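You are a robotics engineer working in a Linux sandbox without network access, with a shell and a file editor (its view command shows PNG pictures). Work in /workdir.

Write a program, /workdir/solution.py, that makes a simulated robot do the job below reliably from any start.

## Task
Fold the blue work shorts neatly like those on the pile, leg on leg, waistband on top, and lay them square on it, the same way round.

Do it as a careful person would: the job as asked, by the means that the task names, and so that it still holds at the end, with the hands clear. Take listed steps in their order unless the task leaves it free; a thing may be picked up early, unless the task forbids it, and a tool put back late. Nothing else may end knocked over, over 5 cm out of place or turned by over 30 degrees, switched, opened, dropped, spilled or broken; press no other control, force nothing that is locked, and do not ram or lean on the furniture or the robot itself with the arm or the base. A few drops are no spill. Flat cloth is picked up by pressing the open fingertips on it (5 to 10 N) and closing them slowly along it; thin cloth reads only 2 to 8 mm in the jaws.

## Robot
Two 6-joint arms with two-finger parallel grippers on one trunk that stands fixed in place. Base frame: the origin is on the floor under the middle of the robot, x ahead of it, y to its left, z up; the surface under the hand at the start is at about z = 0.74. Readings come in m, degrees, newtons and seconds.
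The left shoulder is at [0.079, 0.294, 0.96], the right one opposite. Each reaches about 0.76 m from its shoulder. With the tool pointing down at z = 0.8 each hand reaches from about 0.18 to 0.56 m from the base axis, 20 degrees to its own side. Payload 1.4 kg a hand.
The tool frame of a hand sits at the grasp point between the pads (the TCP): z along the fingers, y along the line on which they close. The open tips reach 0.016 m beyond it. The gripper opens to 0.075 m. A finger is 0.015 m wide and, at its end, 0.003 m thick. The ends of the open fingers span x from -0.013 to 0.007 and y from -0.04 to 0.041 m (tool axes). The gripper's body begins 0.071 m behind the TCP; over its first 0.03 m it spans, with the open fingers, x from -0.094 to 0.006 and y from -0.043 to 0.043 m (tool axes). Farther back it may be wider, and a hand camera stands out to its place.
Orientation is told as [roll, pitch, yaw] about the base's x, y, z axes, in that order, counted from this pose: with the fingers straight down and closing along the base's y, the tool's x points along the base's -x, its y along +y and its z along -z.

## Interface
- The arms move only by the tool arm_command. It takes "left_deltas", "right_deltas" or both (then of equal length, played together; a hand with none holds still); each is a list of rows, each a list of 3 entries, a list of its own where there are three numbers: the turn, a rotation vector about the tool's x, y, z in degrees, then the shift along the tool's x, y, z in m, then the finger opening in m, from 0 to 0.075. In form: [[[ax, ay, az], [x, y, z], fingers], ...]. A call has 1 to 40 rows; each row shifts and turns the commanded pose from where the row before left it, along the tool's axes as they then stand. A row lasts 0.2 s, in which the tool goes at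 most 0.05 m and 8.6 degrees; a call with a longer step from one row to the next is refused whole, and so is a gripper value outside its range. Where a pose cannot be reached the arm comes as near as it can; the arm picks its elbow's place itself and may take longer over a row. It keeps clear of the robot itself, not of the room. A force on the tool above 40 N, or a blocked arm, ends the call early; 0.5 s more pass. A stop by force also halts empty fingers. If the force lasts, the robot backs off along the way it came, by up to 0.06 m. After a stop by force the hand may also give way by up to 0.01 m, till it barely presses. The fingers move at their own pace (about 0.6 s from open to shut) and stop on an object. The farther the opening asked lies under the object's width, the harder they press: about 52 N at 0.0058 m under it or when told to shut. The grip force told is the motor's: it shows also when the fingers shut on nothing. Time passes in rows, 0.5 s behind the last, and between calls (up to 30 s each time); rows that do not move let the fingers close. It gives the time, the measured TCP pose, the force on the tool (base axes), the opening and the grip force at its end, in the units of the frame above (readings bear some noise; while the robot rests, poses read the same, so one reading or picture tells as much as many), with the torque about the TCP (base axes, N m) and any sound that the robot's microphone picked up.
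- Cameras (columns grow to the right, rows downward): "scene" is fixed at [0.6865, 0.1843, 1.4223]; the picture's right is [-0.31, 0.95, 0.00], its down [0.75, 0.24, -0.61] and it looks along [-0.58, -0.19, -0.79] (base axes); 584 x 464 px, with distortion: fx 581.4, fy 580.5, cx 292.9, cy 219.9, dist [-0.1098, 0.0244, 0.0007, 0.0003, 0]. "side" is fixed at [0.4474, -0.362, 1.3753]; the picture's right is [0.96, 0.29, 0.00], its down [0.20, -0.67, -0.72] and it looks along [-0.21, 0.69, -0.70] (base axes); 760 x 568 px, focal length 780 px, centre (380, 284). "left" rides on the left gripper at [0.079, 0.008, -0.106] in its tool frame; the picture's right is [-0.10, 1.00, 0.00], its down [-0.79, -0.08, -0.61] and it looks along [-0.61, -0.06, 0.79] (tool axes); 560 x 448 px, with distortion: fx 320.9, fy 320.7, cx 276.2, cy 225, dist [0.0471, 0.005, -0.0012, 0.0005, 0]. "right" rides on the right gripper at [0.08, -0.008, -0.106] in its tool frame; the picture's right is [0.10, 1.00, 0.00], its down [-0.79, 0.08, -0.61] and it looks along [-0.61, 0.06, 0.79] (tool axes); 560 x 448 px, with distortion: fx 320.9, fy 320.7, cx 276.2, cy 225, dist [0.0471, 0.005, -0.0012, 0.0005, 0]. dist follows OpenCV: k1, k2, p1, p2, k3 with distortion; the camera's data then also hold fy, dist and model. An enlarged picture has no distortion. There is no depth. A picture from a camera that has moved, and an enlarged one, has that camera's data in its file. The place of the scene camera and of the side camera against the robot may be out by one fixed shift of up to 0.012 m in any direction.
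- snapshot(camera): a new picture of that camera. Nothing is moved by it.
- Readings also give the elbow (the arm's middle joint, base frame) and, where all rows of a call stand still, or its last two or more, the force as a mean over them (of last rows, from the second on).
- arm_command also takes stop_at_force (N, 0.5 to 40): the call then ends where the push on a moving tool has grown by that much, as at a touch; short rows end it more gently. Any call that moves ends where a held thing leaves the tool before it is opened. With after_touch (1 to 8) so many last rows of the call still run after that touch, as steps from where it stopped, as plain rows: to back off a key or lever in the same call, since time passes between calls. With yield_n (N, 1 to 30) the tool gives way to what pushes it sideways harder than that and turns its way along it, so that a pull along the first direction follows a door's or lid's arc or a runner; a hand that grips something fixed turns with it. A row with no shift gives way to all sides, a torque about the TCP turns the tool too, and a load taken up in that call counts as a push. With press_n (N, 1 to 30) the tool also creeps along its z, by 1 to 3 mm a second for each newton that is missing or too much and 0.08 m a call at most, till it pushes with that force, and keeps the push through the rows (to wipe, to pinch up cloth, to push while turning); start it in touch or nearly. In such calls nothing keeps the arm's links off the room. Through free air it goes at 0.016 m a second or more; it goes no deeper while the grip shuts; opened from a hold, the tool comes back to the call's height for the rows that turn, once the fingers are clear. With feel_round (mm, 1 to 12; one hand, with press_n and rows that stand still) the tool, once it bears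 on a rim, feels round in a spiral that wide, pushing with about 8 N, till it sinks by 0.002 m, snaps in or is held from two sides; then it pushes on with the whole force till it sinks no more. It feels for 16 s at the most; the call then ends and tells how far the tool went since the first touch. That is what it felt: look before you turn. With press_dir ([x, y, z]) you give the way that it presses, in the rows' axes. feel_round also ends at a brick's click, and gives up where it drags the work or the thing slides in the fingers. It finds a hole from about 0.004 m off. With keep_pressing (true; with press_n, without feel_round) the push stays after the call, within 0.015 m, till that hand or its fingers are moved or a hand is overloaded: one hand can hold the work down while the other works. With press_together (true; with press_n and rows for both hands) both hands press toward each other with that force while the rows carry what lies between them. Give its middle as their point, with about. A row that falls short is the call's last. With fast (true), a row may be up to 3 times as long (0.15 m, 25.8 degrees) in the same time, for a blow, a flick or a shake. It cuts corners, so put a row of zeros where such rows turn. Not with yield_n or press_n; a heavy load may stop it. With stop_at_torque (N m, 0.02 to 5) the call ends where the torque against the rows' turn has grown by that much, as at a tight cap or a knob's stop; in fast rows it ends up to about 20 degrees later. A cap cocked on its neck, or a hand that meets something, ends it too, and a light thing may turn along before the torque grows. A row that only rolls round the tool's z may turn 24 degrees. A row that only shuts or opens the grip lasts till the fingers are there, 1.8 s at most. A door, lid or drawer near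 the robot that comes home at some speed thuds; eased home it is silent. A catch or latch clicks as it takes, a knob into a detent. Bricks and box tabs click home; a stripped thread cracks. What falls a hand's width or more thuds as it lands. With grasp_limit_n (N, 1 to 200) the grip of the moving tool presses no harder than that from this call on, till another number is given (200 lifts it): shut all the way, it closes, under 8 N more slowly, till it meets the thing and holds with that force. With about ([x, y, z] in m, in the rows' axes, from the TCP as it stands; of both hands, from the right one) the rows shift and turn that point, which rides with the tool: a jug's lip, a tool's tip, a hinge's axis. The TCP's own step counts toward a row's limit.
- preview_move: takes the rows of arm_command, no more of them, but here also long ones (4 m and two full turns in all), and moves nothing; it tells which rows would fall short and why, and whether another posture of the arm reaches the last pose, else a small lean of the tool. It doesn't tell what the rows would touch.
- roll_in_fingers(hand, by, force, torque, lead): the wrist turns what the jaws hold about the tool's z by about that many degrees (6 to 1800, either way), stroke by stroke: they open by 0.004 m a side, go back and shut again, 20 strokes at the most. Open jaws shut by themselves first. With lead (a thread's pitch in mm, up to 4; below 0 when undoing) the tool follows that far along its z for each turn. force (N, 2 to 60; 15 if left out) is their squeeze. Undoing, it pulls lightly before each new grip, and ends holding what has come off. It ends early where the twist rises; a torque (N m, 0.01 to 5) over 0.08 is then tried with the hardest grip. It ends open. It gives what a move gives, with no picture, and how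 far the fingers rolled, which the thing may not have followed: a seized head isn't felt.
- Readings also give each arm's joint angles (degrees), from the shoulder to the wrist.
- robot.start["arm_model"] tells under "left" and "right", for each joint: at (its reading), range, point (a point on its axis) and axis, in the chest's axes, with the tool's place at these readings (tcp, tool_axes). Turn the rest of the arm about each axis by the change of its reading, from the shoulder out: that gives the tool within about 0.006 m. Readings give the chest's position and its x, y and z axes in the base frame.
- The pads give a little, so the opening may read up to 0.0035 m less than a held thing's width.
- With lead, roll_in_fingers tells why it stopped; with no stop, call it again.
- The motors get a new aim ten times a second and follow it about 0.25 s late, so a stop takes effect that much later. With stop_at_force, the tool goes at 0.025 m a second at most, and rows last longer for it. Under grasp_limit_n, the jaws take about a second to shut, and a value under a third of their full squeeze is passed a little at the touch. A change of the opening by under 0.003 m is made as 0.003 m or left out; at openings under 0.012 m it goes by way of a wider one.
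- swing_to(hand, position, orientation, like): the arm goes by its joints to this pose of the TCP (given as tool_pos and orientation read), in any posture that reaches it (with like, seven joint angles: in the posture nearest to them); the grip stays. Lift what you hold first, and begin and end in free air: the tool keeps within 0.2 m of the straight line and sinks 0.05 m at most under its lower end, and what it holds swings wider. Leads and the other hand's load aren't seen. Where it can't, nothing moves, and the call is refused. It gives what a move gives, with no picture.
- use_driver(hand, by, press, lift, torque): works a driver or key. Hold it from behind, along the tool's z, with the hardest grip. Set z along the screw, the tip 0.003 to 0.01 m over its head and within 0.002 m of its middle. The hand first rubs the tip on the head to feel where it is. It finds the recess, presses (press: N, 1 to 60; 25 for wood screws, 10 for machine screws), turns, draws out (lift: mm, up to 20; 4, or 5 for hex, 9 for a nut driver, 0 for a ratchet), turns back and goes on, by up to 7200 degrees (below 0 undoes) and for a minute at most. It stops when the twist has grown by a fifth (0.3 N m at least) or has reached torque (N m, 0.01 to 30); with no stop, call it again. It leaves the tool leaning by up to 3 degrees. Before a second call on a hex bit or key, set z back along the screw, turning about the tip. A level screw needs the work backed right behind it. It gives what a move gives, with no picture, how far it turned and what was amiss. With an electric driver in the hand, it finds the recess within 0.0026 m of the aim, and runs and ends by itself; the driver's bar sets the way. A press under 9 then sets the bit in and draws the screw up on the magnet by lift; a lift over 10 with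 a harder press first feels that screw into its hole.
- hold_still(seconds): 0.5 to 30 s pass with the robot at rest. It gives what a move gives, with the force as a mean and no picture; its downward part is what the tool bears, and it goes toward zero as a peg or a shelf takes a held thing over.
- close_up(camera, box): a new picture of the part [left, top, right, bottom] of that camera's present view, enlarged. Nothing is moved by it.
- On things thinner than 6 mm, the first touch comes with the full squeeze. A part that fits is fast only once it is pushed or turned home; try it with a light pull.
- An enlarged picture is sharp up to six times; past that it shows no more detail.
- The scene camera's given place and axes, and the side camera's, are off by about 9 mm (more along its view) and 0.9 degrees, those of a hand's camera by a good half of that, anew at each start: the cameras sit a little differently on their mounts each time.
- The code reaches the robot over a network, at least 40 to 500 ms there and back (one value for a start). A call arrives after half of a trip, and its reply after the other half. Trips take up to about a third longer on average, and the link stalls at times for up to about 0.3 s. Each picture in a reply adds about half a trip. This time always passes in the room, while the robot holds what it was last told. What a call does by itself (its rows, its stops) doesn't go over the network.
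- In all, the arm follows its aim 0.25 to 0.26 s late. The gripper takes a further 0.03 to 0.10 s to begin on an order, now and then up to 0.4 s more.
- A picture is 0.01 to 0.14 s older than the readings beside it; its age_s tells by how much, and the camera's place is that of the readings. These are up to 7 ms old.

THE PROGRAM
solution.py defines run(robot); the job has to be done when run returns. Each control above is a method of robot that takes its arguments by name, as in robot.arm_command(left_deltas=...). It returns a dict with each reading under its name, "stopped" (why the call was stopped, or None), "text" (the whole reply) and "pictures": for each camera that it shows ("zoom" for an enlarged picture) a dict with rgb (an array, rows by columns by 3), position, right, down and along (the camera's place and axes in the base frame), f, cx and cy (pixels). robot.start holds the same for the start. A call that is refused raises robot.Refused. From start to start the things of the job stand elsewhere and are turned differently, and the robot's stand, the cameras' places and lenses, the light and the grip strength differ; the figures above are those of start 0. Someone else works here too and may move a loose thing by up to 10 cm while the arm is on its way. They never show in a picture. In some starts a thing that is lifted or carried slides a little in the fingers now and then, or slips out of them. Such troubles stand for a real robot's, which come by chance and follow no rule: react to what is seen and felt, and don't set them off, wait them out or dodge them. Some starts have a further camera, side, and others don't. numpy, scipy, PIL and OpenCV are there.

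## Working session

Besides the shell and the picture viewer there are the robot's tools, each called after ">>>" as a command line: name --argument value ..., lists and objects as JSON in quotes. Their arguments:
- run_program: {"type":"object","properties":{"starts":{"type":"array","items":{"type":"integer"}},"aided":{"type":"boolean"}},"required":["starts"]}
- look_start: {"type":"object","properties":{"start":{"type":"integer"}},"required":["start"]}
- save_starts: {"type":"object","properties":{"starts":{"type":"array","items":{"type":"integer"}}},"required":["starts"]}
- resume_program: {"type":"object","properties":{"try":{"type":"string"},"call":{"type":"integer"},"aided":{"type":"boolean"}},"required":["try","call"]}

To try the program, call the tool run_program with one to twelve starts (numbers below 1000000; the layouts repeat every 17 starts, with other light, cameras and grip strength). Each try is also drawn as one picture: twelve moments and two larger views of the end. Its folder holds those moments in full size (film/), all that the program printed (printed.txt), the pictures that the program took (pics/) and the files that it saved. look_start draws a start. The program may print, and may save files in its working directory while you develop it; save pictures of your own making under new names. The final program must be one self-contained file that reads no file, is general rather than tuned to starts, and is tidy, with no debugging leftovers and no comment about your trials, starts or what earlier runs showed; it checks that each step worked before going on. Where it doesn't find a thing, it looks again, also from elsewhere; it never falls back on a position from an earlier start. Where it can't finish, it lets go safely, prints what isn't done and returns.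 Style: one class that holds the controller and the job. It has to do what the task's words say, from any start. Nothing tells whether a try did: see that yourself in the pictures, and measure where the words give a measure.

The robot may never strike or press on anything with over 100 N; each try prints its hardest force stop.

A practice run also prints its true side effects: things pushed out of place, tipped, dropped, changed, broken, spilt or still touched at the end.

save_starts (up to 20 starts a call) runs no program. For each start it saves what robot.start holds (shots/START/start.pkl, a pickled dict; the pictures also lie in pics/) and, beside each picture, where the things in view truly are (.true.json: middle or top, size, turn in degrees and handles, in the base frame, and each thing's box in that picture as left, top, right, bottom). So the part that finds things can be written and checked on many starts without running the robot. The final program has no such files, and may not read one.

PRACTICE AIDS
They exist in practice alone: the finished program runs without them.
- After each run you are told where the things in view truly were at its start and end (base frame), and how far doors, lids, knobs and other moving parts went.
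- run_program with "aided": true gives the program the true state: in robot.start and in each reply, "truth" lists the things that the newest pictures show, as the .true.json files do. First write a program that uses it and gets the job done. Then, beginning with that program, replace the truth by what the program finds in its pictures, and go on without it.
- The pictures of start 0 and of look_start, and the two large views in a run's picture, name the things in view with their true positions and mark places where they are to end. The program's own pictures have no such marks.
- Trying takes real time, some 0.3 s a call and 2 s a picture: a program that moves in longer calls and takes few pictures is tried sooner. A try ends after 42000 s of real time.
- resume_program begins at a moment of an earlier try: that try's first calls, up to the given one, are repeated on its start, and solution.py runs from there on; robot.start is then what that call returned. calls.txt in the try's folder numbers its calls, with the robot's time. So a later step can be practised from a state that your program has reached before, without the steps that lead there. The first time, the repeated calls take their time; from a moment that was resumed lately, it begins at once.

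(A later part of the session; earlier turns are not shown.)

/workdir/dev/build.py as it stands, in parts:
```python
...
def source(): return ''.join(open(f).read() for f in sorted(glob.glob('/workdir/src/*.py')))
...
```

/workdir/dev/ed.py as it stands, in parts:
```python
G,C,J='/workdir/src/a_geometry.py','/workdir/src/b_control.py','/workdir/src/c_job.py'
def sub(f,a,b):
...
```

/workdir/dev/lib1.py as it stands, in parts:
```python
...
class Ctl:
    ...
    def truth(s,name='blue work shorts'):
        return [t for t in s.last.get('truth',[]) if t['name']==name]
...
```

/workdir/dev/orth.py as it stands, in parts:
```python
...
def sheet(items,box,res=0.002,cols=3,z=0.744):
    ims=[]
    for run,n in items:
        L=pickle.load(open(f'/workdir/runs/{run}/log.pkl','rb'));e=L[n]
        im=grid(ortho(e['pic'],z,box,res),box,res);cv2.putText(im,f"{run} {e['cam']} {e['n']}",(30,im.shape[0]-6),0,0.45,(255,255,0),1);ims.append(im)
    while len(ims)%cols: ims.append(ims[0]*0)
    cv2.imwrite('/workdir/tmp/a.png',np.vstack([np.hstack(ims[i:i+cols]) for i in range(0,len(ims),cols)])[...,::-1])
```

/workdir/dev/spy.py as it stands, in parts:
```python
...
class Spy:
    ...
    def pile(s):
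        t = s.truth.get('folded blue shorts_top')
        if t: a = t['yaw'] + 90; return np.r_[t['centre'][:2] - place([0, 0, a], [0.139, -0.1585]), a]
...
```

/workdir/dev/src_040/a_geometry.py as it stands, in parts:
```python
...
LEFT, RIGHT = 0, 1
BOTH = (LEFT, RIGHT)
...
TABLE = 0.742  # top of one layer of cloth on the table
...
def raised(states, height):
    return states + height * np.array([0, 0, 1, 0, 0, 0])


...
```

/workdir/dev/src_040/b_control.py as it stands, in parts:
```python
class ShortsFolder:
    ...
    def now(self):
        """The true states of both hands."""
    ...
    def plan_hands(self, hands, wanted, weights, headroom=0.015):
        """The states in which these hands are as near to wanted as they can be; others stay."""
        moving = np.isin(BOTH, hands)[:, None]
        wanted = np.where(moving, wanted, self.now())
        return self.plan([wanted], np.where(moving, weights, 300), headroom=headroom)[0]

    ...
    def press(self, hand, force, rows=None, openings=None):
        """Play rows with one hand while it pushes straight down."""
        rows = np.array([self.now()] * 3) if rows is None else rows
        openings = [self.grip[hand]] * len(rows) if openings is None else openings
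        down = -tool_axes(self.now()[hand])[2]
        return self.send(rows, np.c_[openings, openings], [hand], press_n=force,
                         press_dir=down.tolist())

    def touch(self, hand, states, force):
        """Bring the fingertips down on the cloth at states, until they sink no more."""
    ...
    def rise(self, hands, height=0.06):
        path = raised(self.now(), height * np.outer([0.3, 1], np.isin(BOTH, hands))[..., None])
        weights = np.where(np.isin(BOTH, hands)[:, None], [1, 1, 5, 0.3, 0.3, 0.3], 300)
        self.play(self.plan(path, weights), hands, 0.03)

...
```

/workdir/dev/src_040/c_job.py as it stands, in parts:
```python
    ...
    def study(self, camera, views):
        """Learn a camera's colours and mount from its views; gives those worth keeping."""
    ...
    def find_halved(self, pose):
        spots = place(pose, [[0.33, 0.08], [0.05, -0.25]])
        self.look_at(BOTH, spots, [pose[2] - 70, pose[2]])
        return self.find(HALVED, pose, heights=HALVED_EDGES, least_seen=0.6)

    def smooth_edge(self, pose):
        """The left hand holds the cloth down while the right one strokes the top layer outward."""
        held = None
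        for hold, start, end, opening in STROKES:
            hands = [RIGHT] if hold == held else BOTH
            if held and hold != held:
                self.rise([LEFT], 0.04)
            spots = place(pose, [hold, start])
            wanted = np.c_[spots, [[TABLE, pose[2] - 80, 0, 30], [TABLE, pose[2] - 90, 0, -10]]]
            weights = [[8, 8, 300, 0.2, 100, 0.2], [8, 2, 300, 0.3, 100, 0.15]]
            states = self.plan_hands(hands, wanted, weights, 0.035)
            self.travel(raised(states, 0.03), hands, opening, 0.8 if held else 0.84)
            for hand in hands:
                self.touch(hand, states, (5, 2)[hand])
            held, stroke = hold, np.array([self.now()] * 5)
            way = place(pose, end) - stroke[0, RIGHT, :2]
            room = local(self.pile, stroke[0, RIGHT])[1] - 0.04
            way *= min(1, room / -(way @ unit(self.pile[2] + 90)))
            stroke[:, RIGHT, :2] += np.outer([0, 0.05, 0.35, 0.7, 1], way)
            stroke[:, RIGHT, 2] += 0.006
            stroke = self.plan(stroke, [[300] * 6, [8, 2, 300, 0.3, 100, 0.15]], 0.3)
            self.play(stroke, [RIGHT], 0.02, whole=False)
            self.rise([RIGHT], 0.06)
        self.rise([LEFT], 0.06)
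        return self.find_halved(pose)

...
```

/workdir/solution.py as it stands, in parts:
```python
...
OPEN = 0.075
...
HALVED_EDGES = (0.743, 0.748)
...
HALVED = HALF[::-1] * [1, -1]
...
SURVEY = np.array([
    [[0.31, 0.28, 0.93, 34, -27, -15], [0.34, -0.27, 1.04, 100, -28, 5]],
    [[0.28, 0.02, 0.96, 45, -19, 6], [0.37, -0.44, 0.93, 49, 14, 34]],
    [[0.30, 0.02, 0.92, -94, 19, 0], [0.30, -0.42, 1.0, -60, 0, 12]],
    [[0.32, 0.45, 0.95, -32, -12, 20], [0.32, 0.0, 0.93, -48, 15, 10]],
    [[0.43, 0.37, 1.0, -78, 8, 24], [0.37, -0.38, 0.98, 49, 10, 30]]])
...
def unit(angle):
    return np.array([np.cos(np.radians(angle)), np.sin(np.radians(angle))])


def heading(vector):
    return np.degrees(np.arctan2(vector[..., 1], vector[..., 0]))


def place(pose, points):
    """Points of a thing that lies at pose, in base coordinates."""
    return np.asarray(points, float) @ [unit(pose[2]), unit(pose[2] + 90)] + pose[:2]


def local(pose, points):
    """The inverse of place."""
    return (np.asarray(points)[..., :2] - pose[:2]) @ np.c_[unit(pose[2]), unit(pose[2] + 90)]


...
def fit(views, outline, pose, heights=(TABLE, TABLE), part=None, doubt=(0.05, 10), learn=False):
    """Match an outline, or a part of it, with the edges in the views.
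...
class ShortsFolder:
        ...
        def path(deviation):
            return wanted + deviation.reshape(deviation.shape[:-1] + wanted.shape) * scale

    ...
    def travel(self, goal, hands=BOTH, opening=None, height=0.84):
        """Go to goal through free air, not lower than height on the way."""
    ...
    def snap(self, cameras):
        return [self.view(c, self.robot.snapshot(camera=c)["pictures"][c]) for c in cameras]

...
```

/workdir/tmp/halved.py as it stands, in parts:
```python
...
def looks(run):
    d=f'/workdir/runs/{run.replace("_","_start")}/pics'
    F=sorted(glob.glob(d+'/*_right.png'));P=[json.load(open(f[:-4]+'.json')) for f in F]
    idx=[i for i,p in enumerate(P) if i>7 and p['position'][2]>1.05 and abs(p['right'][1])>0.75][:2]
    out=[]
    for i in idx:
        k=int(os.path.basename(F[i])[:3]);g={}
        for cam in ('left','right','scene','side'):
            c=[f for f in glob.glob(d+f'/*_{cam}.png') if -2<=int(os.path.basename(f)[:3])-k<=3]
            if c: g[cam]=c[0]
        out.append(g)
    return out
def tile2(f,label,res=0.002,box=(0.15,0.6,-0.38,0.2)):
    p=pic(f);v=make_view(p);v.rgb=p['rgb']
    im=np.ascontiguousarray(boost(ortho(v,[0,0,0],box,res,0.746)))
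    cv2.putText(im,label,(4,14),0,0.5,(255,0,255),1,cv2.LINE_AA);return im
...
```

View /workdir/tmp/a.png

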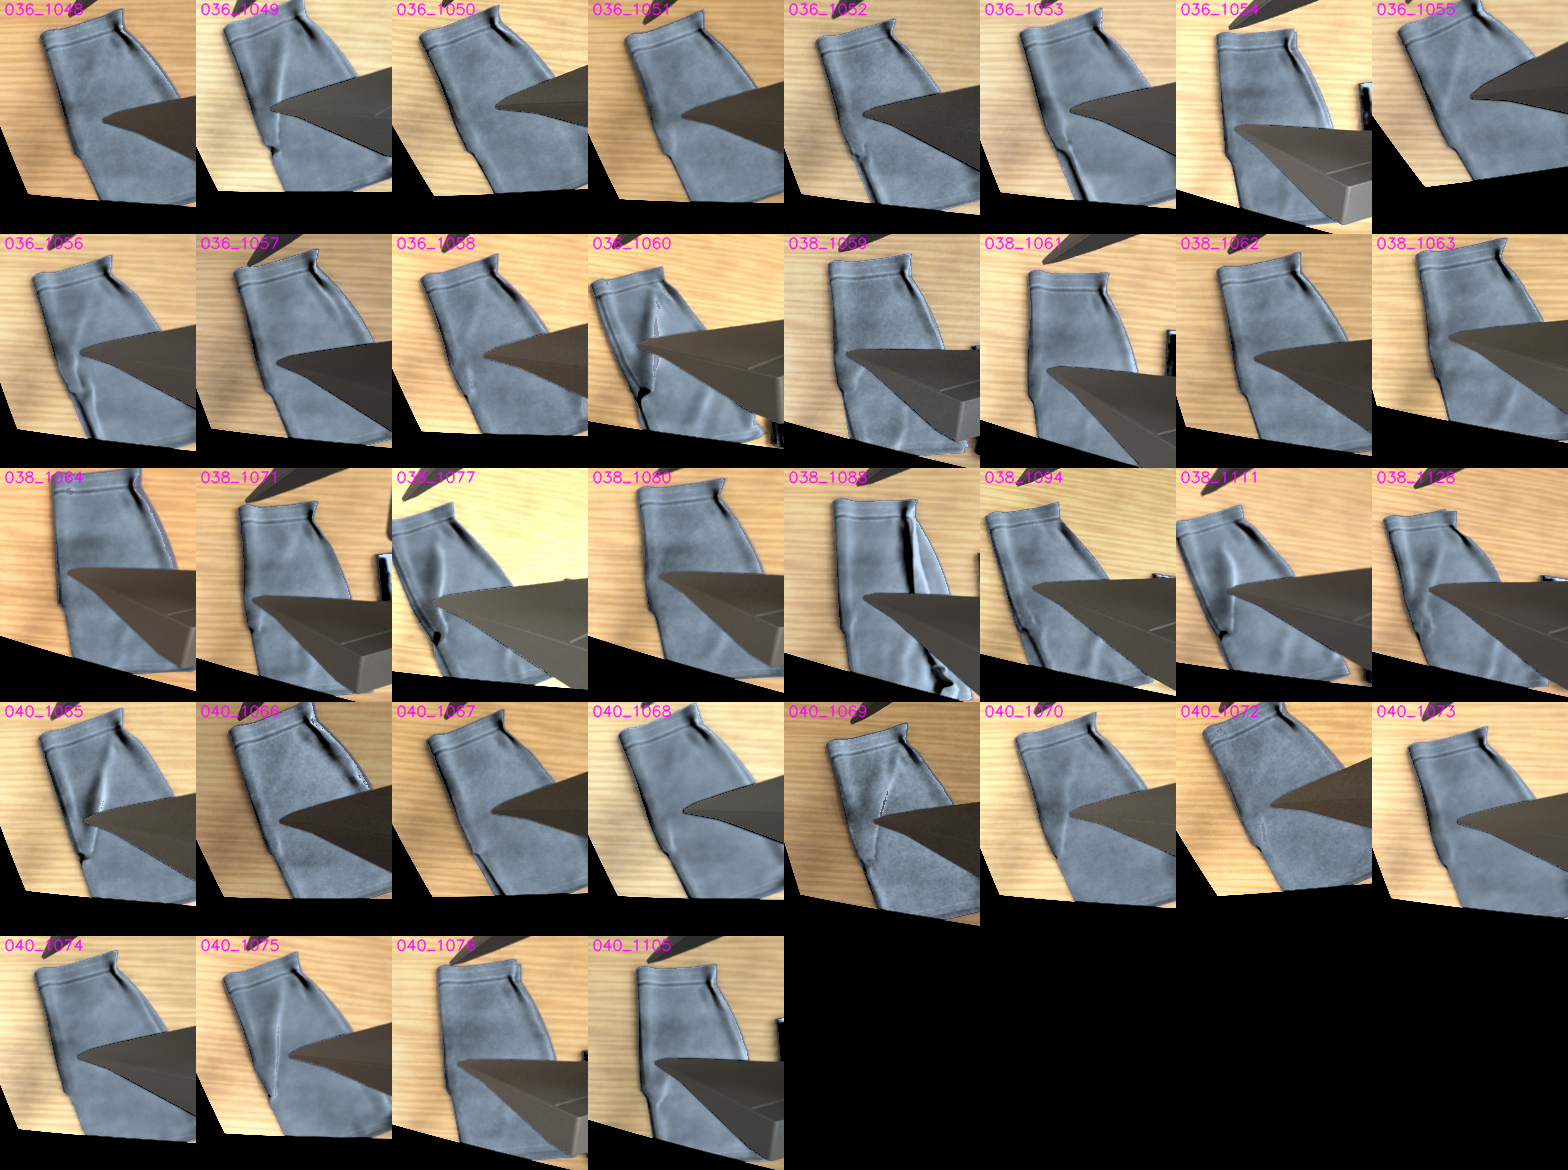

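```bash
cd /workdir; cat dev/spy.py; echo -----; cat dev/resurvey.py; echo -----; cat dev/stage.py; ls runs/035_start247 runs/037_start1054; diff <(cat dev/src_036/*.py) runs/037_start1054/solution.py | head -60
```

```text
# ---- development wrapper
import pickle, sys, time
np.set_printoptions(suppress=True, precision=3, linewidth=200)
SKIP = {'arm_command', 'snapshot', 'fit', 'plan', 'plan_hands', '<lambda>', 'send', 'play', 'travel', 'press', 'look', 'call', '<listcomp>', '<genexpr>', 'inner', 'look_at', 'after', 'snap', 'persist'}
def where(n=2):
    f = sys._getframe(1); out = []
    while f and len(out) < n:
        if f.f_code.co_name not in SKIP: out.append(f.f_code.co_name)
        f = f.f_back
    return '<'.join(out)
class Spy:
    def __init__(s, robot):
        s.r = robot; s.start = robot.start; s.Refused = robot.Refused; s.n = 0; s.log = []; s.f = open('log.txt', 'w'); s.t0 = time.time(); s.truth = {}
        s.note(robot.start)
    def note(s, o):
        for i, t in enumerate(o.get('truth') or []): s.truth[t['name'] + ('_top' if 'folded' in t['name'] and t['centre'][2] > 0.757 else '')] = t
    def say(s, *a): print(*a, file=s.f, flush=True)
    def arm_command(s, **kw):
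        o = s.r.arm_command(**kw); s.n += 1; s.c.last = o; S = s.c.now()
        s.say('#%d %s t=%.0f w=%.0f' % (s.n, where(), o['time_s'], time.time() - s.t0), *['| %s %s %s F%s w%.4f' % (h[0], S[k, :3], S[k, 3:].round(0), np.round(o[h + '_wrist_force']), o[h + '_grip_width']) for k, h in enumerate(HANDS) if h + '_deltas' in kw], o['stopped'] or '')
        for l in o['text'].split('\n'):
            if 'of reach' in l or 'sound' in l: s.say('    !', l[:250])
        return o
    def snapshot(s, camera):
        o = s.r.snapshot(camera=camera); s.n += 1; s.note(o)
        s.log.append(dict(n=s.n, cam=camera, tag=where(), pic=o['pictures'][camera], read={k: v for k, v in s.c.last.items() if k != 'pictures'}, truth=list(s.truth.values()), bias=s.c.bias.copy(), mount=s.c.mount.copy(), pile=s.c.pile))
        if 'survey' in s.log[-1]['tag']: s.log[-1]['truth'] = list(s.truth.values())
        s.log[-1]['gains'] = dict(s.c.gains)
        return o
    def shorts(s):
        t = s.truth.get('blue work shorts')
        if not t: return ''
        K = np.array(t['own_corners']); a = heading(K[2, :2] - K[1, :2]) - heading(np.array([0.48, 0.118])); b = np.r_[K[1, :2] - place([0, 0, a], [0, -0.317]), a]
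        return 'true base %s corners %s neck %s top %.3f' % (b, ' '.join(str(local(b, k)) for k in K[[0, 3]]), local(b, t['neck']), t['top_z'])
    def pile(s):
        t = s.truth.get('folded blue shorts_top')
        if t: a = t['yaw'] + 90; return np.r_[t['centre'][:2] - place([0, 0, a], [0.139, -0.1585]), a]
    def packet(s):
        t, p = s.truth.get('blue work shorts'), s.pile()
        if t and p is not None: return 'hems %s waist %s neck %s box %s top %.3f' % tuple([' '.join(str(np.round(1000 * local(p, k)).astype(int)) for k in K) for K in (t['own_corners'][:2], t['own_corners'][2:], [t['neck']], t['corners'])] + [t['top_z']])
_fit, _overhang = fit, overhang
def run(robot):
    global fit
    spy = Spy(robot); c = spy.c = ShortsFolder(spy)
    if type(robot).__name__ == 'Fake': robot.attach(c)
    st = robot.start; key = tuple(np.round(st['pictures']['scene']['position'], 4)) + (st['pictures']['scene']['rgb'].mean(),)
    V = VARS[min(VARS, key=lambda k: np.abs(np.array(k) - key).sum())] if VARS else {}
    spy.say('variant', V); vars(c).update(V); LAY[:2, 1] = V.get('D', LAY[0, 1])
    def fit(views, outline, pose, *a, **kw):
        r = _fit(views, outline, pose, *a, **kw)
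        spy.say('    fit@%d %s' % (spy.n, where()), r.pose, 'from', np.array(pose), 'seen %.2f bare %.2f |' % (r.seen, r.bare), spy.pile() if outline is FOLDED else spy.shorts()); return r
    def watch(name, cams=()):
        f = getattr(c, name)
        def inner(*a, **kw):
            if cams and name == 'let_go': c.look(*cams); spy.say('    release', spy.shorts() if len(a[0]) == 2 else spy.packet())
            r = f(*a, **kw)
            if name in ('take', 'take_across', 'landing'): spy.say('    ', name, str(r).replace(chr(10), ''), c.pile if name == 'landing' else '')
            if name == 'survey': spy.say('    joints', np.degrees(c.bias[:24].reshape(2, 12)[:, :6] * JOINT_SIGMA).round(1).tolist(), 'mount', (1000 * c.mount).round(1).tolist())
            if cams and name != 'let_go': c.look(*cams)
            return r
        setattr(c, name, inner)
    for name in ('take', 'take_across', 'landing', 'survey'): watch(name)
    for name, cams in WATCH: watch(name, cams)
    _plan = c.plan
    def plan(wanted, weights, *a, **kw):
        S = _plan(wanted, weights, *a, **kw); M = c.clearances(S, kw.get('headroom', 0.015))
        if M.min() < 0.011: spy.say('    tight', where(3), [int(i) for i in np.unravel_index(M.argmin(), M.shape)], '%.3f' % M.min())
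        return S
    c.plan = plan
    global overhang
    def overhang(view, pose):
        r = _overhang(view, pose); spy.say('    overhang', (1000 * r).round(), spy.packet()); return r
    try:
        c.run()
        if 'after' in globals(): after(c, spy)
    except Exception:
        import traceback; spy.say(traceback.format_exc()); print('EXC', traceback.format_exc()[-200:])
    finally:
        spy.log[0]['first'] = dict(robot.start, pictures=list(robot.start['pictures'])); pickle.dump(spy.log, open('log.pkl', 'wb')); spy.say('END', spy.packet()); print(V, 't=%.0f' % c.last['time_s'], spy.packet()); fit = _fit
-----
import sys,glob;sys.path.insert(0,'dev');from top import *
np.set_printoptions(precision=1,suppress=True,linewidth=200)
out=[]
for d in sys.argv[1:]:
    run=d.split('/')[1].replace('_start','_');L=load(run);S=[e for e in L if 'survey' in e['tag']];S=S[:12] if S[2]['cam']=='left' else S[:20]
    c=ctl(run,S[0]);c.bias=c.bias*0;c.mount=c.mount*0;views=[];old=L[len(S)+1]
    for cam in c.cameras:
        own=[]
        for e in [e for e in L if e['cam']==cam][:5]: c.last=e['read'];own.append(c.view(cam,e['pic']))
        v=c.study(cam,own)
        views+=v if cam in HANDS or len(S)>12 else [own[0]]
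    g=search(views,SPREAD,TABLE,np.arange(-30,31,5));f=fit(views,SPREAD,g,doubt=(0.08,10),learn=True)
    views=[nudged(v,v.errors@f.errors) for v in views];p=c.find_pile(views,f.pose);pf=fit(views,FOLDED,p,PILE_EDGES)
    tp=true_pile([e for e in L if len(truth(e,'folded blue shorts'))==2][0]);k=[1000,1000,1]
    db=np.degrees((f.errors-old['bias'])[:24].reshape(2,12)[:,:6]*JOINT_SIGMA)
    print(run,'seen %.2f bare %.2f'%(f.seen,f.bare),(f.pose-true_base(S[-1]))*k,'pile %.2f %.2f'%(pf.seen,pf.bare),(p-tp)*k,'dbias %.1f'%np.abs(db).max(),flush=True)
    out.append(np.r_[(f.pose-true_base(S[-1]))*k,(p-tp)*k])
print(np.mean(out,0),np.std(out,0))
-----
"""stage.py W COLS batch starts tag:cam:k ... : k-th picture of that camera whose tag contains tag"""
import sys,pickle,cv2,numpy as np
sys.path.insert(0,'/workdir/dev');from mont import mont
ims=[]
for s in sys.argv[4].split(','):
    L=pickle.load(open(f'/workdir/runs/{sys.argv[3]}_start{s}/log.pkl','rb'))
    for a in sys.argv[5:]:
        tag,cam,k=a.split(':');E=[e for e in L if tag in e['tag'] and e['cam']==cam]
        try: e=E[int(k)];im=e['pic']['rgb'][...,::-1].copy();t=f"{s} {cam} #{e['n']}"
        except IndexError: im=np.zeros((448,560,3),np.uint8);t=s
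        cv2.putText(im,t,(4,26),0,0.9,(0,0,255),2);ims.append(im)
mont(ims,'/workdir/tmp/a.png',int(sys.argv[1]),int(sys.argv[2]))
runs/035_start247:
calls.txt
film
film.png
log.pkl
log.txt
pics
printed.txt
solution.py

runs/037_start1054:
calls.txt
film
film.png
pics
printed.txt
solution.py
1,1115d0
< """Fold the work shorts leg on leg, then across, and lay them square on the pile.
< 
< A hand's state is [x, y, z of the fingertips, yaw, lean across the jaws, lean along them].
< A pose on the table is [x, y, heading]. Lengths are in m, angles in degrees.
< """
< from types import SimpleNamespace
< 
< import cv2
< import numpy as np
< from scipy.linalg import block_diag
< from scipy.optimize import least_squares
< from scipy.spatial import cKDTree
< from scipy.spatial.transform import Rotation as Rot
< 
< HANDS = ("left", "right")
< LEFT, RIGHT = 0, 1
< BOTH = (LEFT, RIGHT)
< FIXED = ("scene", "side")
< OPEN = 0.075
< REACH = 0.772  # of the fingertips from the shoulder
< TABLE = 0.742  # top of one layer of cloth on the table
< PILE_TOP = 0.772
< # Heights at which a camera sees a thing's outline: on the near side, and on the far side.
< HALVED_EDGES = (0.743, 0.748)
< PILE_EDGES = (0.744, 0.767)
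< CLOTH_TINT = np.array([-0.217, -0.037, 0.253])  # its log red, green and blue in white light
< 
< # Outlines, clockwise: along from the hems to the waistband, and to the left of the centre seam.
< HALF = np.array([
<     [0.19, 0], [0.186, 0.009], [0.168, 0.017], [0, 0.0355], [0, 0.317], [0.168, 0.303],
<     [0.19, 0.288], [0.225, 0.286], [0.265, 0.277], [0.325, 0.259], [0.365, 0.243],
<     [0.405, 0.223], [0.443, 0.199], [0.48, 0.199], [0.48, 0]])
< SPREAD = np.r_[HALF, HALF[-2:0:-1] * [1, -1]]
< HALVED = HALF[::-1] * [1, -1]
< CROSS = 0.211  # where the second fold runs
< WAIST = np.array([0.43, 0.172])  # where the left hand takes the waist's edge
< # A folded pair, from the corner where its two folds meet.
< FOLDED = np.array([
<     [0, 0], [0.278, 0], [0.278, -0.199], [0.241, -0.199], [0.202, -0.224], [0.202, -0.317],
<     [0.034, -0.303], [0.012, -0.288], [0, -0.287]])
< 
< # States of both hands from which the table is first looked at.
< SURVEY = np.array([
<     [[0.31, 0.28, 0.93, 34, -27, -15], [0.34, -0.27, 1.04, 100, -28, 5]],
<     [[0.28, 0.02, 0.96, 45, -19, 6], [0.37, -0.44, 0.93, 49, 14, 34]],
<     [[0.30, 0.02, 0.92, -94, 19, 0], [0.30, -0.42, 1.0, -60, 0, 12]],
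<     [[0.32, 0.45, 0.95, -32, -12, 20], [0.32, 0.0, 0.93, -48, 15, 10]],
<     [[0.43, 0.37, 1.0, -78, 8, 24], [0.37, -0.38, 0.98, 49, 10, 30]]])
< # The way of a held edge over the centre seam: across and up, in shares of its distance from it.
< ARC = np.array([[0.62, 0.62], [0.35, 0.86], [0.03, 1], [-0.17, 0.88], [-0.45, 0.66],
<                 [-0.74, 0.43], [-0.92, 0.23], [-0.99, 0.07]])
< # Smoothing strokes on the halved shorts: where the other hand holds, from, to, and jaw opening.
< STROKES = (([0.22, -0.035], [0.33, -0.125], [0.33, -0.3], OPEN),
<            ([0.22, -0.035], [0.2, -0.155], [0.2, -0.33], OPEN),
<            ([0.11, -0.09], [0.075, -0.225], [0.02, -0.35], 0.045),
<            ([0.11, -0.09], [0.085, -0.25], [-0.015, -0.325], 0.03))
< # The way of the held cross fold down to the pile: the length that still hangs, how far the
< # pair has still to be drawn, and the share of the slant at which it is laid.
< LAY = np.array([[0.295, 0.068, 1], [0.245, 0.068, 1], [0.19, 0.068, 1], [0.13, 0.068, 1],
```

```bash
cd /workdir; python3 - <<'EOF'
def sub(f,a,b):
    s=open(f).read(); assert s.count(a)==1,(f,a,s.count(a)); open(f,'w').write(s.replace(a,b))
sub('src/c_job.py','''            way *= min(1, room / -(way @ unit(self.pile[2] + 90)))
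''','''            way *= room / max(room, -way @ unit(self.pile[2] + 90))
''')
EOF
cat > dev/res_stroke.py <<'EOF'


# ---- resume test
import time
np.set_printoptions(suppress=True, precision=3, linewidth=200)
def run(robot):
    global STROKES
    t0 = time.time()
    class W:
        start = dict(robot.start, pictures={k: 0 for k in ('left', 'right', 'scene')}); Refused = robot.Refused; truth = {}
        def arm_command(s, **kw):
            o = robot.arm_command(**kw)
            if o['stopped'] or 'of reach' in o['text']: print('STOP', o['stopped'], [l[:150] for l in o['text'].split('\n') if 'of reach' in l])
            return o
        def snapshot(s, camera):
            o = robot.snapshot(camera=camera)
            for t in o.get('truth') or []: s.truth[t['name'] + ('_top' if 'folded' in t['name'] and t['centre'][2] > 0.757 else '')] = t
            return o
    w = W(); c = ShortsFolder(w)
    def base():
        t = w.truth['blue work shorts']; K = np.array(t['own_corners']); a = heading(K[2, :2] - K[1, :2]) - heading(np.array([0.48, 0.118])); b = np.r_[K[1, :2] - place([0, 0, a], [0, -0.317]), a]
        print('base', b, 'top hem, waist', local(b, K[0]), local(b, K[3]), 'neck', local(b, t['neck']), 'top %.3f' % t['top_z'], 'mid', t['centre']); return b
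    shots, views = [], []
    for states in SURVEY[1:]:
        c.travel(states, opening=OPEN, height=0.9); shots.append(c.snap(c.cameras))
    for camera, own in zip(c.cameras, zip(*shots)): views += c.study(camera, own)
    b = base(); f = fit(views, HALVED, b, HALVED_EDGES, doubt=(0.02, 3), learn=True); c.bias = f.errors
    t = w.truth['folded blue shorts_top']; a = t['yaw'] + 90; c.pile = np.r_[t['centre'][:2] - place([0, 0, a], [0.139, -0.1585]), a]
    pose = c.find_halved(f.pose); print(pose, 'w=%.0f' % (time.time() - t0))
    for strokes in TESTS:
        STROKES = strokes; pose = c.smooth_edge(pose); base(); print('w=%.0f' % (time.time() - t0))
EOF
cat > tmp/mkres.py <<'EOF'
import sys;sys.path.insert(0,'/workdir/dev');from build import source
open('/workdir/solution.py','w').write(source()+open('/workdir/dev/res_stroke.py').read()+f'TESTS={sys.argv[1]}\n')
EOF
python3 tmp/mkres.py "[[([0.36,-0.035],[0.1,-0.08],[0.025,-0.09],0.03)]]"
```

```text
(no output)
```

>>> resume_program --try "040_start1065" --call 117 --aided true

```text
start 1065: the program ran to its end; ended at 199 s after 32 calls; force stops 0; side effects: none; picture: runs/041_start1065/film.png
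truly, at the start (base frame, m): blue work shorts middle [0.433, -0.01, 0.743], its own corners (two of the hem, then the upper outer ends) [[0.195, 0.307, 0.746], [0.195, -0.327, 0.746], [0.675, -0.208, 0.747], [0.674, 0.185, 0.751]], the middle of its top edge [0.675, -0.01, 0.742], 100% lying open; folded blue shorts middle [0.394, -0.508, 0.764], turned -94.0 degrees; folded blue shorts middle [0.4, -0.502, 0.748], turned -97.0 degrees; yellow duster middle [0.342, 0.458, 0.756], its own corners [[0.371, 0.43, 0.743], [0.343, 0.324, 0.741], [0.268, 0.476, 0.766], [0.403, 0.557, 0.741]], 28% lying open
truly, at the end (base frame, m): blue work shorts middle [0.471, -0.062, 0.746], its own corners (two of the hem, then the upper outer ends) [[0.287, -0.275, 0.753], [0.278, -0.293, 0.743], [0.714, -0.06, 0.743], [0.708, -0.061, 0.766]], the middle of its top edge [0.665, 0.124, 0.755], 51% lying open; folded blue shorts middle [0.394, -0.508, 0.764], turned -94.0 degrees; folded blue shorts middle [0.4, -0.502, 0.748], turned -97.0 degrees; yellow duster middle [0.342, 0.458, 0.756], its own corners [[0.371, 0.43, 0.743], [0.343, 0.324, 0.741], [0.268, 0.476, 0.766], [0.403, 0.557, 0.741]], 28% lying open
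base [ 0.199  0.013 14.411] top hem, waist [ 0.013 -0.302] [ 0.474 -0.198] neck [ 0.479 -0.008] top 0.770 mid [0.471, -0.063, 0.746]
[ 0.201  0.013 13.139] w=72
base [ 0.2    0.014 14.309] top hem, waist [ 0.013 -0.302] [ 0.474 -0.198] neck [ 0.478 -0.009] top 0.770 mid [0.471, -0.062, 0.746]
w=276
```

```bash
cd /workdir; cat > tmp/ba.py <<'EOF'
import sys
sys.path.insert(0,'/workdir/tmp')
from halved import *
ims=[]
for run in sys.argv[1:]:
    d=f'/workdir/runs/{run.replace("_","_start")}/pics'
    for cam in ('left','right'):
        for f in sorted(f for f in glob.glob(d+f'/*_{cam}.png') if not f.endswith(f'000_{cam}.png'))[4:]:
            ims.append(tile2(f,run+' '+os.path.basename(f),0.0016,(0.15,0.76,-0.36,0.22)))
sheet(ims,4)
EOF
ls runs/041_start1065/pics/*.png | sed 's/.*\///' | tr '\n' ' '; python3 tmp/ba.py 041_1065
```

```text
143_left.png 144_right.png 145_scene.png 147_left.png 148_right.png 149_scene.png 151_left.png 152_right.png 153_scene.png 155_left.png 156_right.png 157_scene.png 159_left.png 160_right.png 161_scene.png 172_left.png 173_right.png 174_scene.png 
```

View /workdir/tmp/a.png

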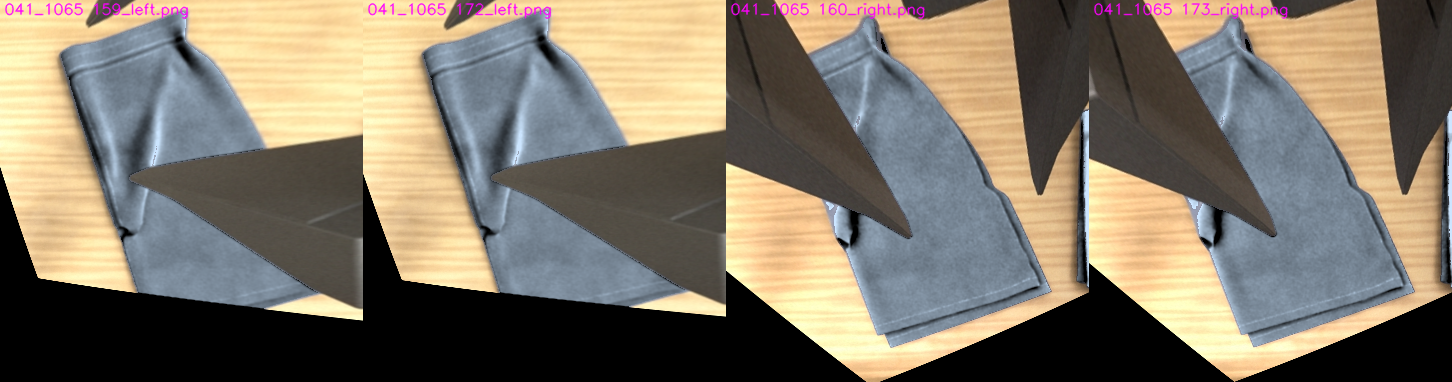

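```bash
cd /workdir; python3 - <<'EOF'
s=open('dev/res_stroke.py').read()
a=s.index('    for strokes in TESTS:')
s=s[:a]+'''    for hold, start, way, force in TESTS:
        self = c
        wanted = np.c_[place(pose, [hold, start]), [[TABLE, pose[2] - 80, 0, 30], [TABLE, pose[2] - 90, 0, -10]]]
        states = self.plan_hands(BOTH, wanted, [[8, 8, 300, 0.2, 100, 0.2], [8, 2, 300, 0.3, 100, 0.15]], 0.035)
        self.travel(raised(states, 0.03), BOTH, 0.03, 0.84)
        for hand in BOTH:
            self.touch(hand, states, (8, force)[hand])
        print('touch', local(pose, self.now()), self.now()[:, 2:], self.last['right_wrist_force'])
        goal = self.now(); goal[RIGHT, :2] += place([0, 0, pose[2]], way)
        goal = self.plan_hands([RIGHT], goal, [8, 8, 300, 0.3, 100, 0.3], 0.03)
        self.press(RIGHT, force, np.linspace(self.now(), goal, 6)[[1, 2, 3, 4, 5, 5]])
        print('drag', local(pose, self.now()), self.now()[:, 2:], self.last['right_wrist_force'])
        self.rise([RIGHT]); self.rise([LEFT])
        pose = self.find_halved(pose); base(); print('w=%.0f' % (time.time() - t0))
'''
open('dev/res_stroke.py','w').write(s)
EOF
python3 tmp/mkres.py "[([0.36,-0.035],[0.1,-0.08],[-0.035,0],2),([0.36,-0.035],[0.1,-0.08],[-0.035,0],4)]"
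```

```text
(no output)
```

>>> resume_program --try "040_start1065" --call 117 --aided true

```text
start 1065: the program ran to its end; ended at 219 s after 44 calls; force stops 0; side effects: none; picture: runs/042_start1065/film.png
truly, at the start (base frame, m): blue work shorts middle [0.433, -0.01, 0.743], its own corners (two of the hem, then the upper outer ends) [[0.195, 0.307, 0.746], [0.195, -0.327, 0.746], [0.675, -0.208, 0.747], [0.674, 0.185, 0.751]], the middle of its top edge [0.675, -0.01, 0.742], 100% lying open; folded blue shorts middle [0.394, -0.508, 0.764], turned -94.0 degrees; folded blue shorts middle [0.4, -0.502, 0.748], turned -97.0 degrees; yellow duster middle [0.342, 0.458, 0.756], its own corners [[0.371, 0.43, 0.743], [0.343, 0.324, 0.741], [0.268, 0.476, 0.766], [0.403, 0.557, 0.741]], 28% lying open
truly, at the end (base frame, m): blue work shorts middle [0.464, -0.06, 0.746], its own corners (two of the hem, then the upper outer ends) [[0.275, -0.268, 0.753], [0.268, -0.288, 0.743], [0.709, -0.064, 0.744], [0.702, -0.064, 0.768]], the middle of its top edge [0.665, 0.121, 0.755], 51% lying open; folded blue shorts middle [0.394, -0.508, 0.764], turned -94.0 degrees; folded blue shorts middle [0.4, -0.502, 0.748], turned -97.0 degrees; yellow duster middle [0.342, 0.458, 0.756], its own corners [[0.371, 0.43, 0.743], [0.343, 0.324, 0.741], [0.268, 0.476, 0.766], [0.403, 0.557, 0.741]], 28% lying open
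base [ 0.199  0.013 14.411] top hem, waist [ 0.013 -0.302] [ 0.474 -0.198] neck [ 0.479 -0.008] top 0.770 mid [0.471, -0.063, 0.746]
[ 0.199  0.01  13.701] w=135
touch [[ 0.359 -0.036]
 [ 0.1   -0.079]] [[  0.749 -66.362  -0.481  30.846]
 [  0.752 -76.162   0.05   -9.786]] [0.5, -2.1, 5.3]
drag [[ 0.359 -0.036]
 [ 0.081 -0.072]] [[  0.749 -66.413  -0.567  30.85 ]
 [  0.752 -77.073   3.287 -11.469]] [4.8, -1.3, 7.7]
base [ 0.198  0.016 14.05 ] top hem, waist [ 0.012 -0.301] [ 0.473 -0.197] neck [ 0.479 -0.009] top 0.769 mid [0.467, -0.061, 0.746]
w=574
touch [[ 0.36  -0.037]
 [ 0.1   -0.08 ]] [[  0.749 -66.662  -0.322  30.545]
 [  0.752 -76.637  -0.177  -9.937]] [-1.3, -2.1, 6.9]
drag [[ 0.36  -0.037]
 [ 0.087 -0.072]] [[  0.749 -66.712  -0.409  30.549]
 [  0.752 -77.794   4.082 -12.231]] [5.8, -1.6, 11.2]
base [ 0.196  0.021 13.116] top hem, waist [ 0.011 -0.299] [ 0.474 -0.197] neck [ 0.479 -0.009] top 0.770 mid [0.464, -0.06, 0.746]
w=877
```

```bash
cd /workdir; sed -i 's/sheet(ims,4)/sheet(ims,len(ims)\/\/2)/' tmp/ba.py; python3 tmp/ba.py 042_1065
```

```text
(no output)
```

```bash
cd /workdir; cp solution.py tmp/res_042.py; cp dev/solution_040.py solution.py; md5sum solution.py; ls -la tmp/a.png; ls runs | tail -4
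```

```text
754b4bac1ffbe9e477051579e8f14066  solution.py
-rw-r--r-- 1 agent agent 1002580 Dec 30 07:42 tmp/a.png
040_start1076
040_start1105
041_start1065
042_start1065
```

View /workdir/tmp/a.png

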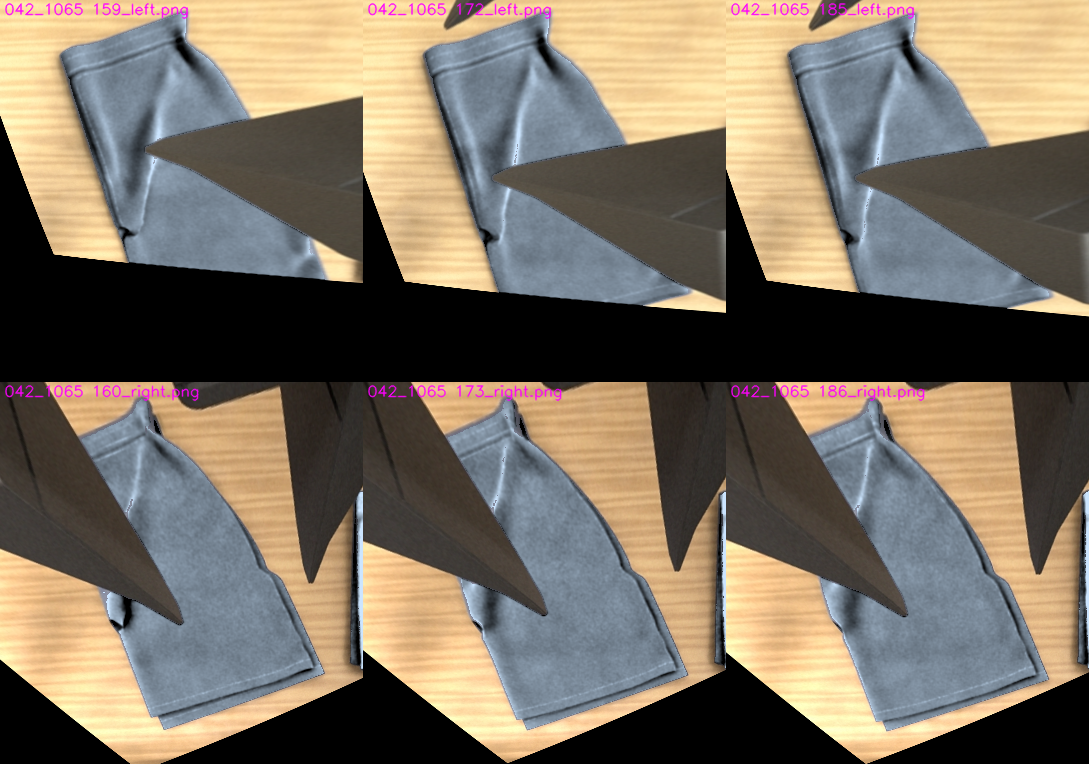

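```bash
cd /workdir; cp dev/src_040/*.py src/; for d in runs/040_*; do cmp solution.py $d/solution.py || echo differs $d; done; python3 -c "
import ast;t=ast.parse(open('solution.py').read());print([n.name for n in t.body if isinstance(n,ast.ClassDef)])
import solution;print(callable(solution.run))"; grep -nE "open\(|pickle|truth|sleep|print\(|TODO|trial[s ]|start [0-9]" solution.py; grep -n "#" solution.py | cut -c1-130; wc -l solution.py; rm -rf __pycache__
```

```text
['Upset', 'ShortsFolder']
True
406:    # Where the hands are, as read and in truth.
501:                    trial = x - np.linalg.solve(hessian + damping * np.eye(len(x)), gradient)
1119:            print(f"Not done, from this step on: {task} ({trouble}).")
20:REACH = 0.772  # of the fingertips from the shoulder
21:TABLE = 0.742  # top of one layer of cloth on the table
23:# Heights at which a camera sees a thing's outline: on the near side, and on the far side.
26:CLOTH_TINT = np.array([-0.217, -0.037, 0.253])  # its log red, green and blue in white light
28:# Outlines, clockwise: along from the hems to the waistband, and to the left of the centre seam.
35:CROSS = 0.211  # where the second fold runs
36:WAIST = np.array([0.43, 0.172])  # where the left hand takes the waist's edge
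37:# A folded pair, from the corner where its two folds meet.
42:# States of both hands from which the table is first looked at.
49:# The way of a held edge over the centre seam: across and up, in shares of its distance from it.
52:# Smoothing strokes on the halved shorts: where the other hand holds, from, to, and jaw opening.
56:# The way of the held cross fold down to the pile: the length that still hangs, how far the
57:# pair has still to be drawn, and the share of the slant at which it is laid.
61:# The robot's shape, as balls [x, y, z, radius] on upper arm, forearm, wrist and hand.
78:# Spread of the errors that the survey measures.
83:UNKNOWNS = 36  # twelve for each arm and six for each fixed camera
404:        self.rest = self.now()  # where the hands can put down what they hold
406:    # Where the hands are, as read and in truth.
443:    # Planning.
527:    # Moving.
656:    # Seeing.
687:        # Only the fingers are dark in all the pictures.
761:    # Taking hold.
840:    # The first fold.
847:        # The left hand ends turned just so far that its camera stays off the fold.
880:        # A left hand that leans far for its pinch draws the cloth tauter, so more is spared.
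901:        # The fold and the pinches take up some cloth, so each hand ends this far off its mark.
956:    # The second fold.
986:            # The thick left end of the fold bulges toward the robot, so it is laid farther off.
1056:        # The cloth trails a little behind the hand.
1089:    # The job.
1124 solution.py
```

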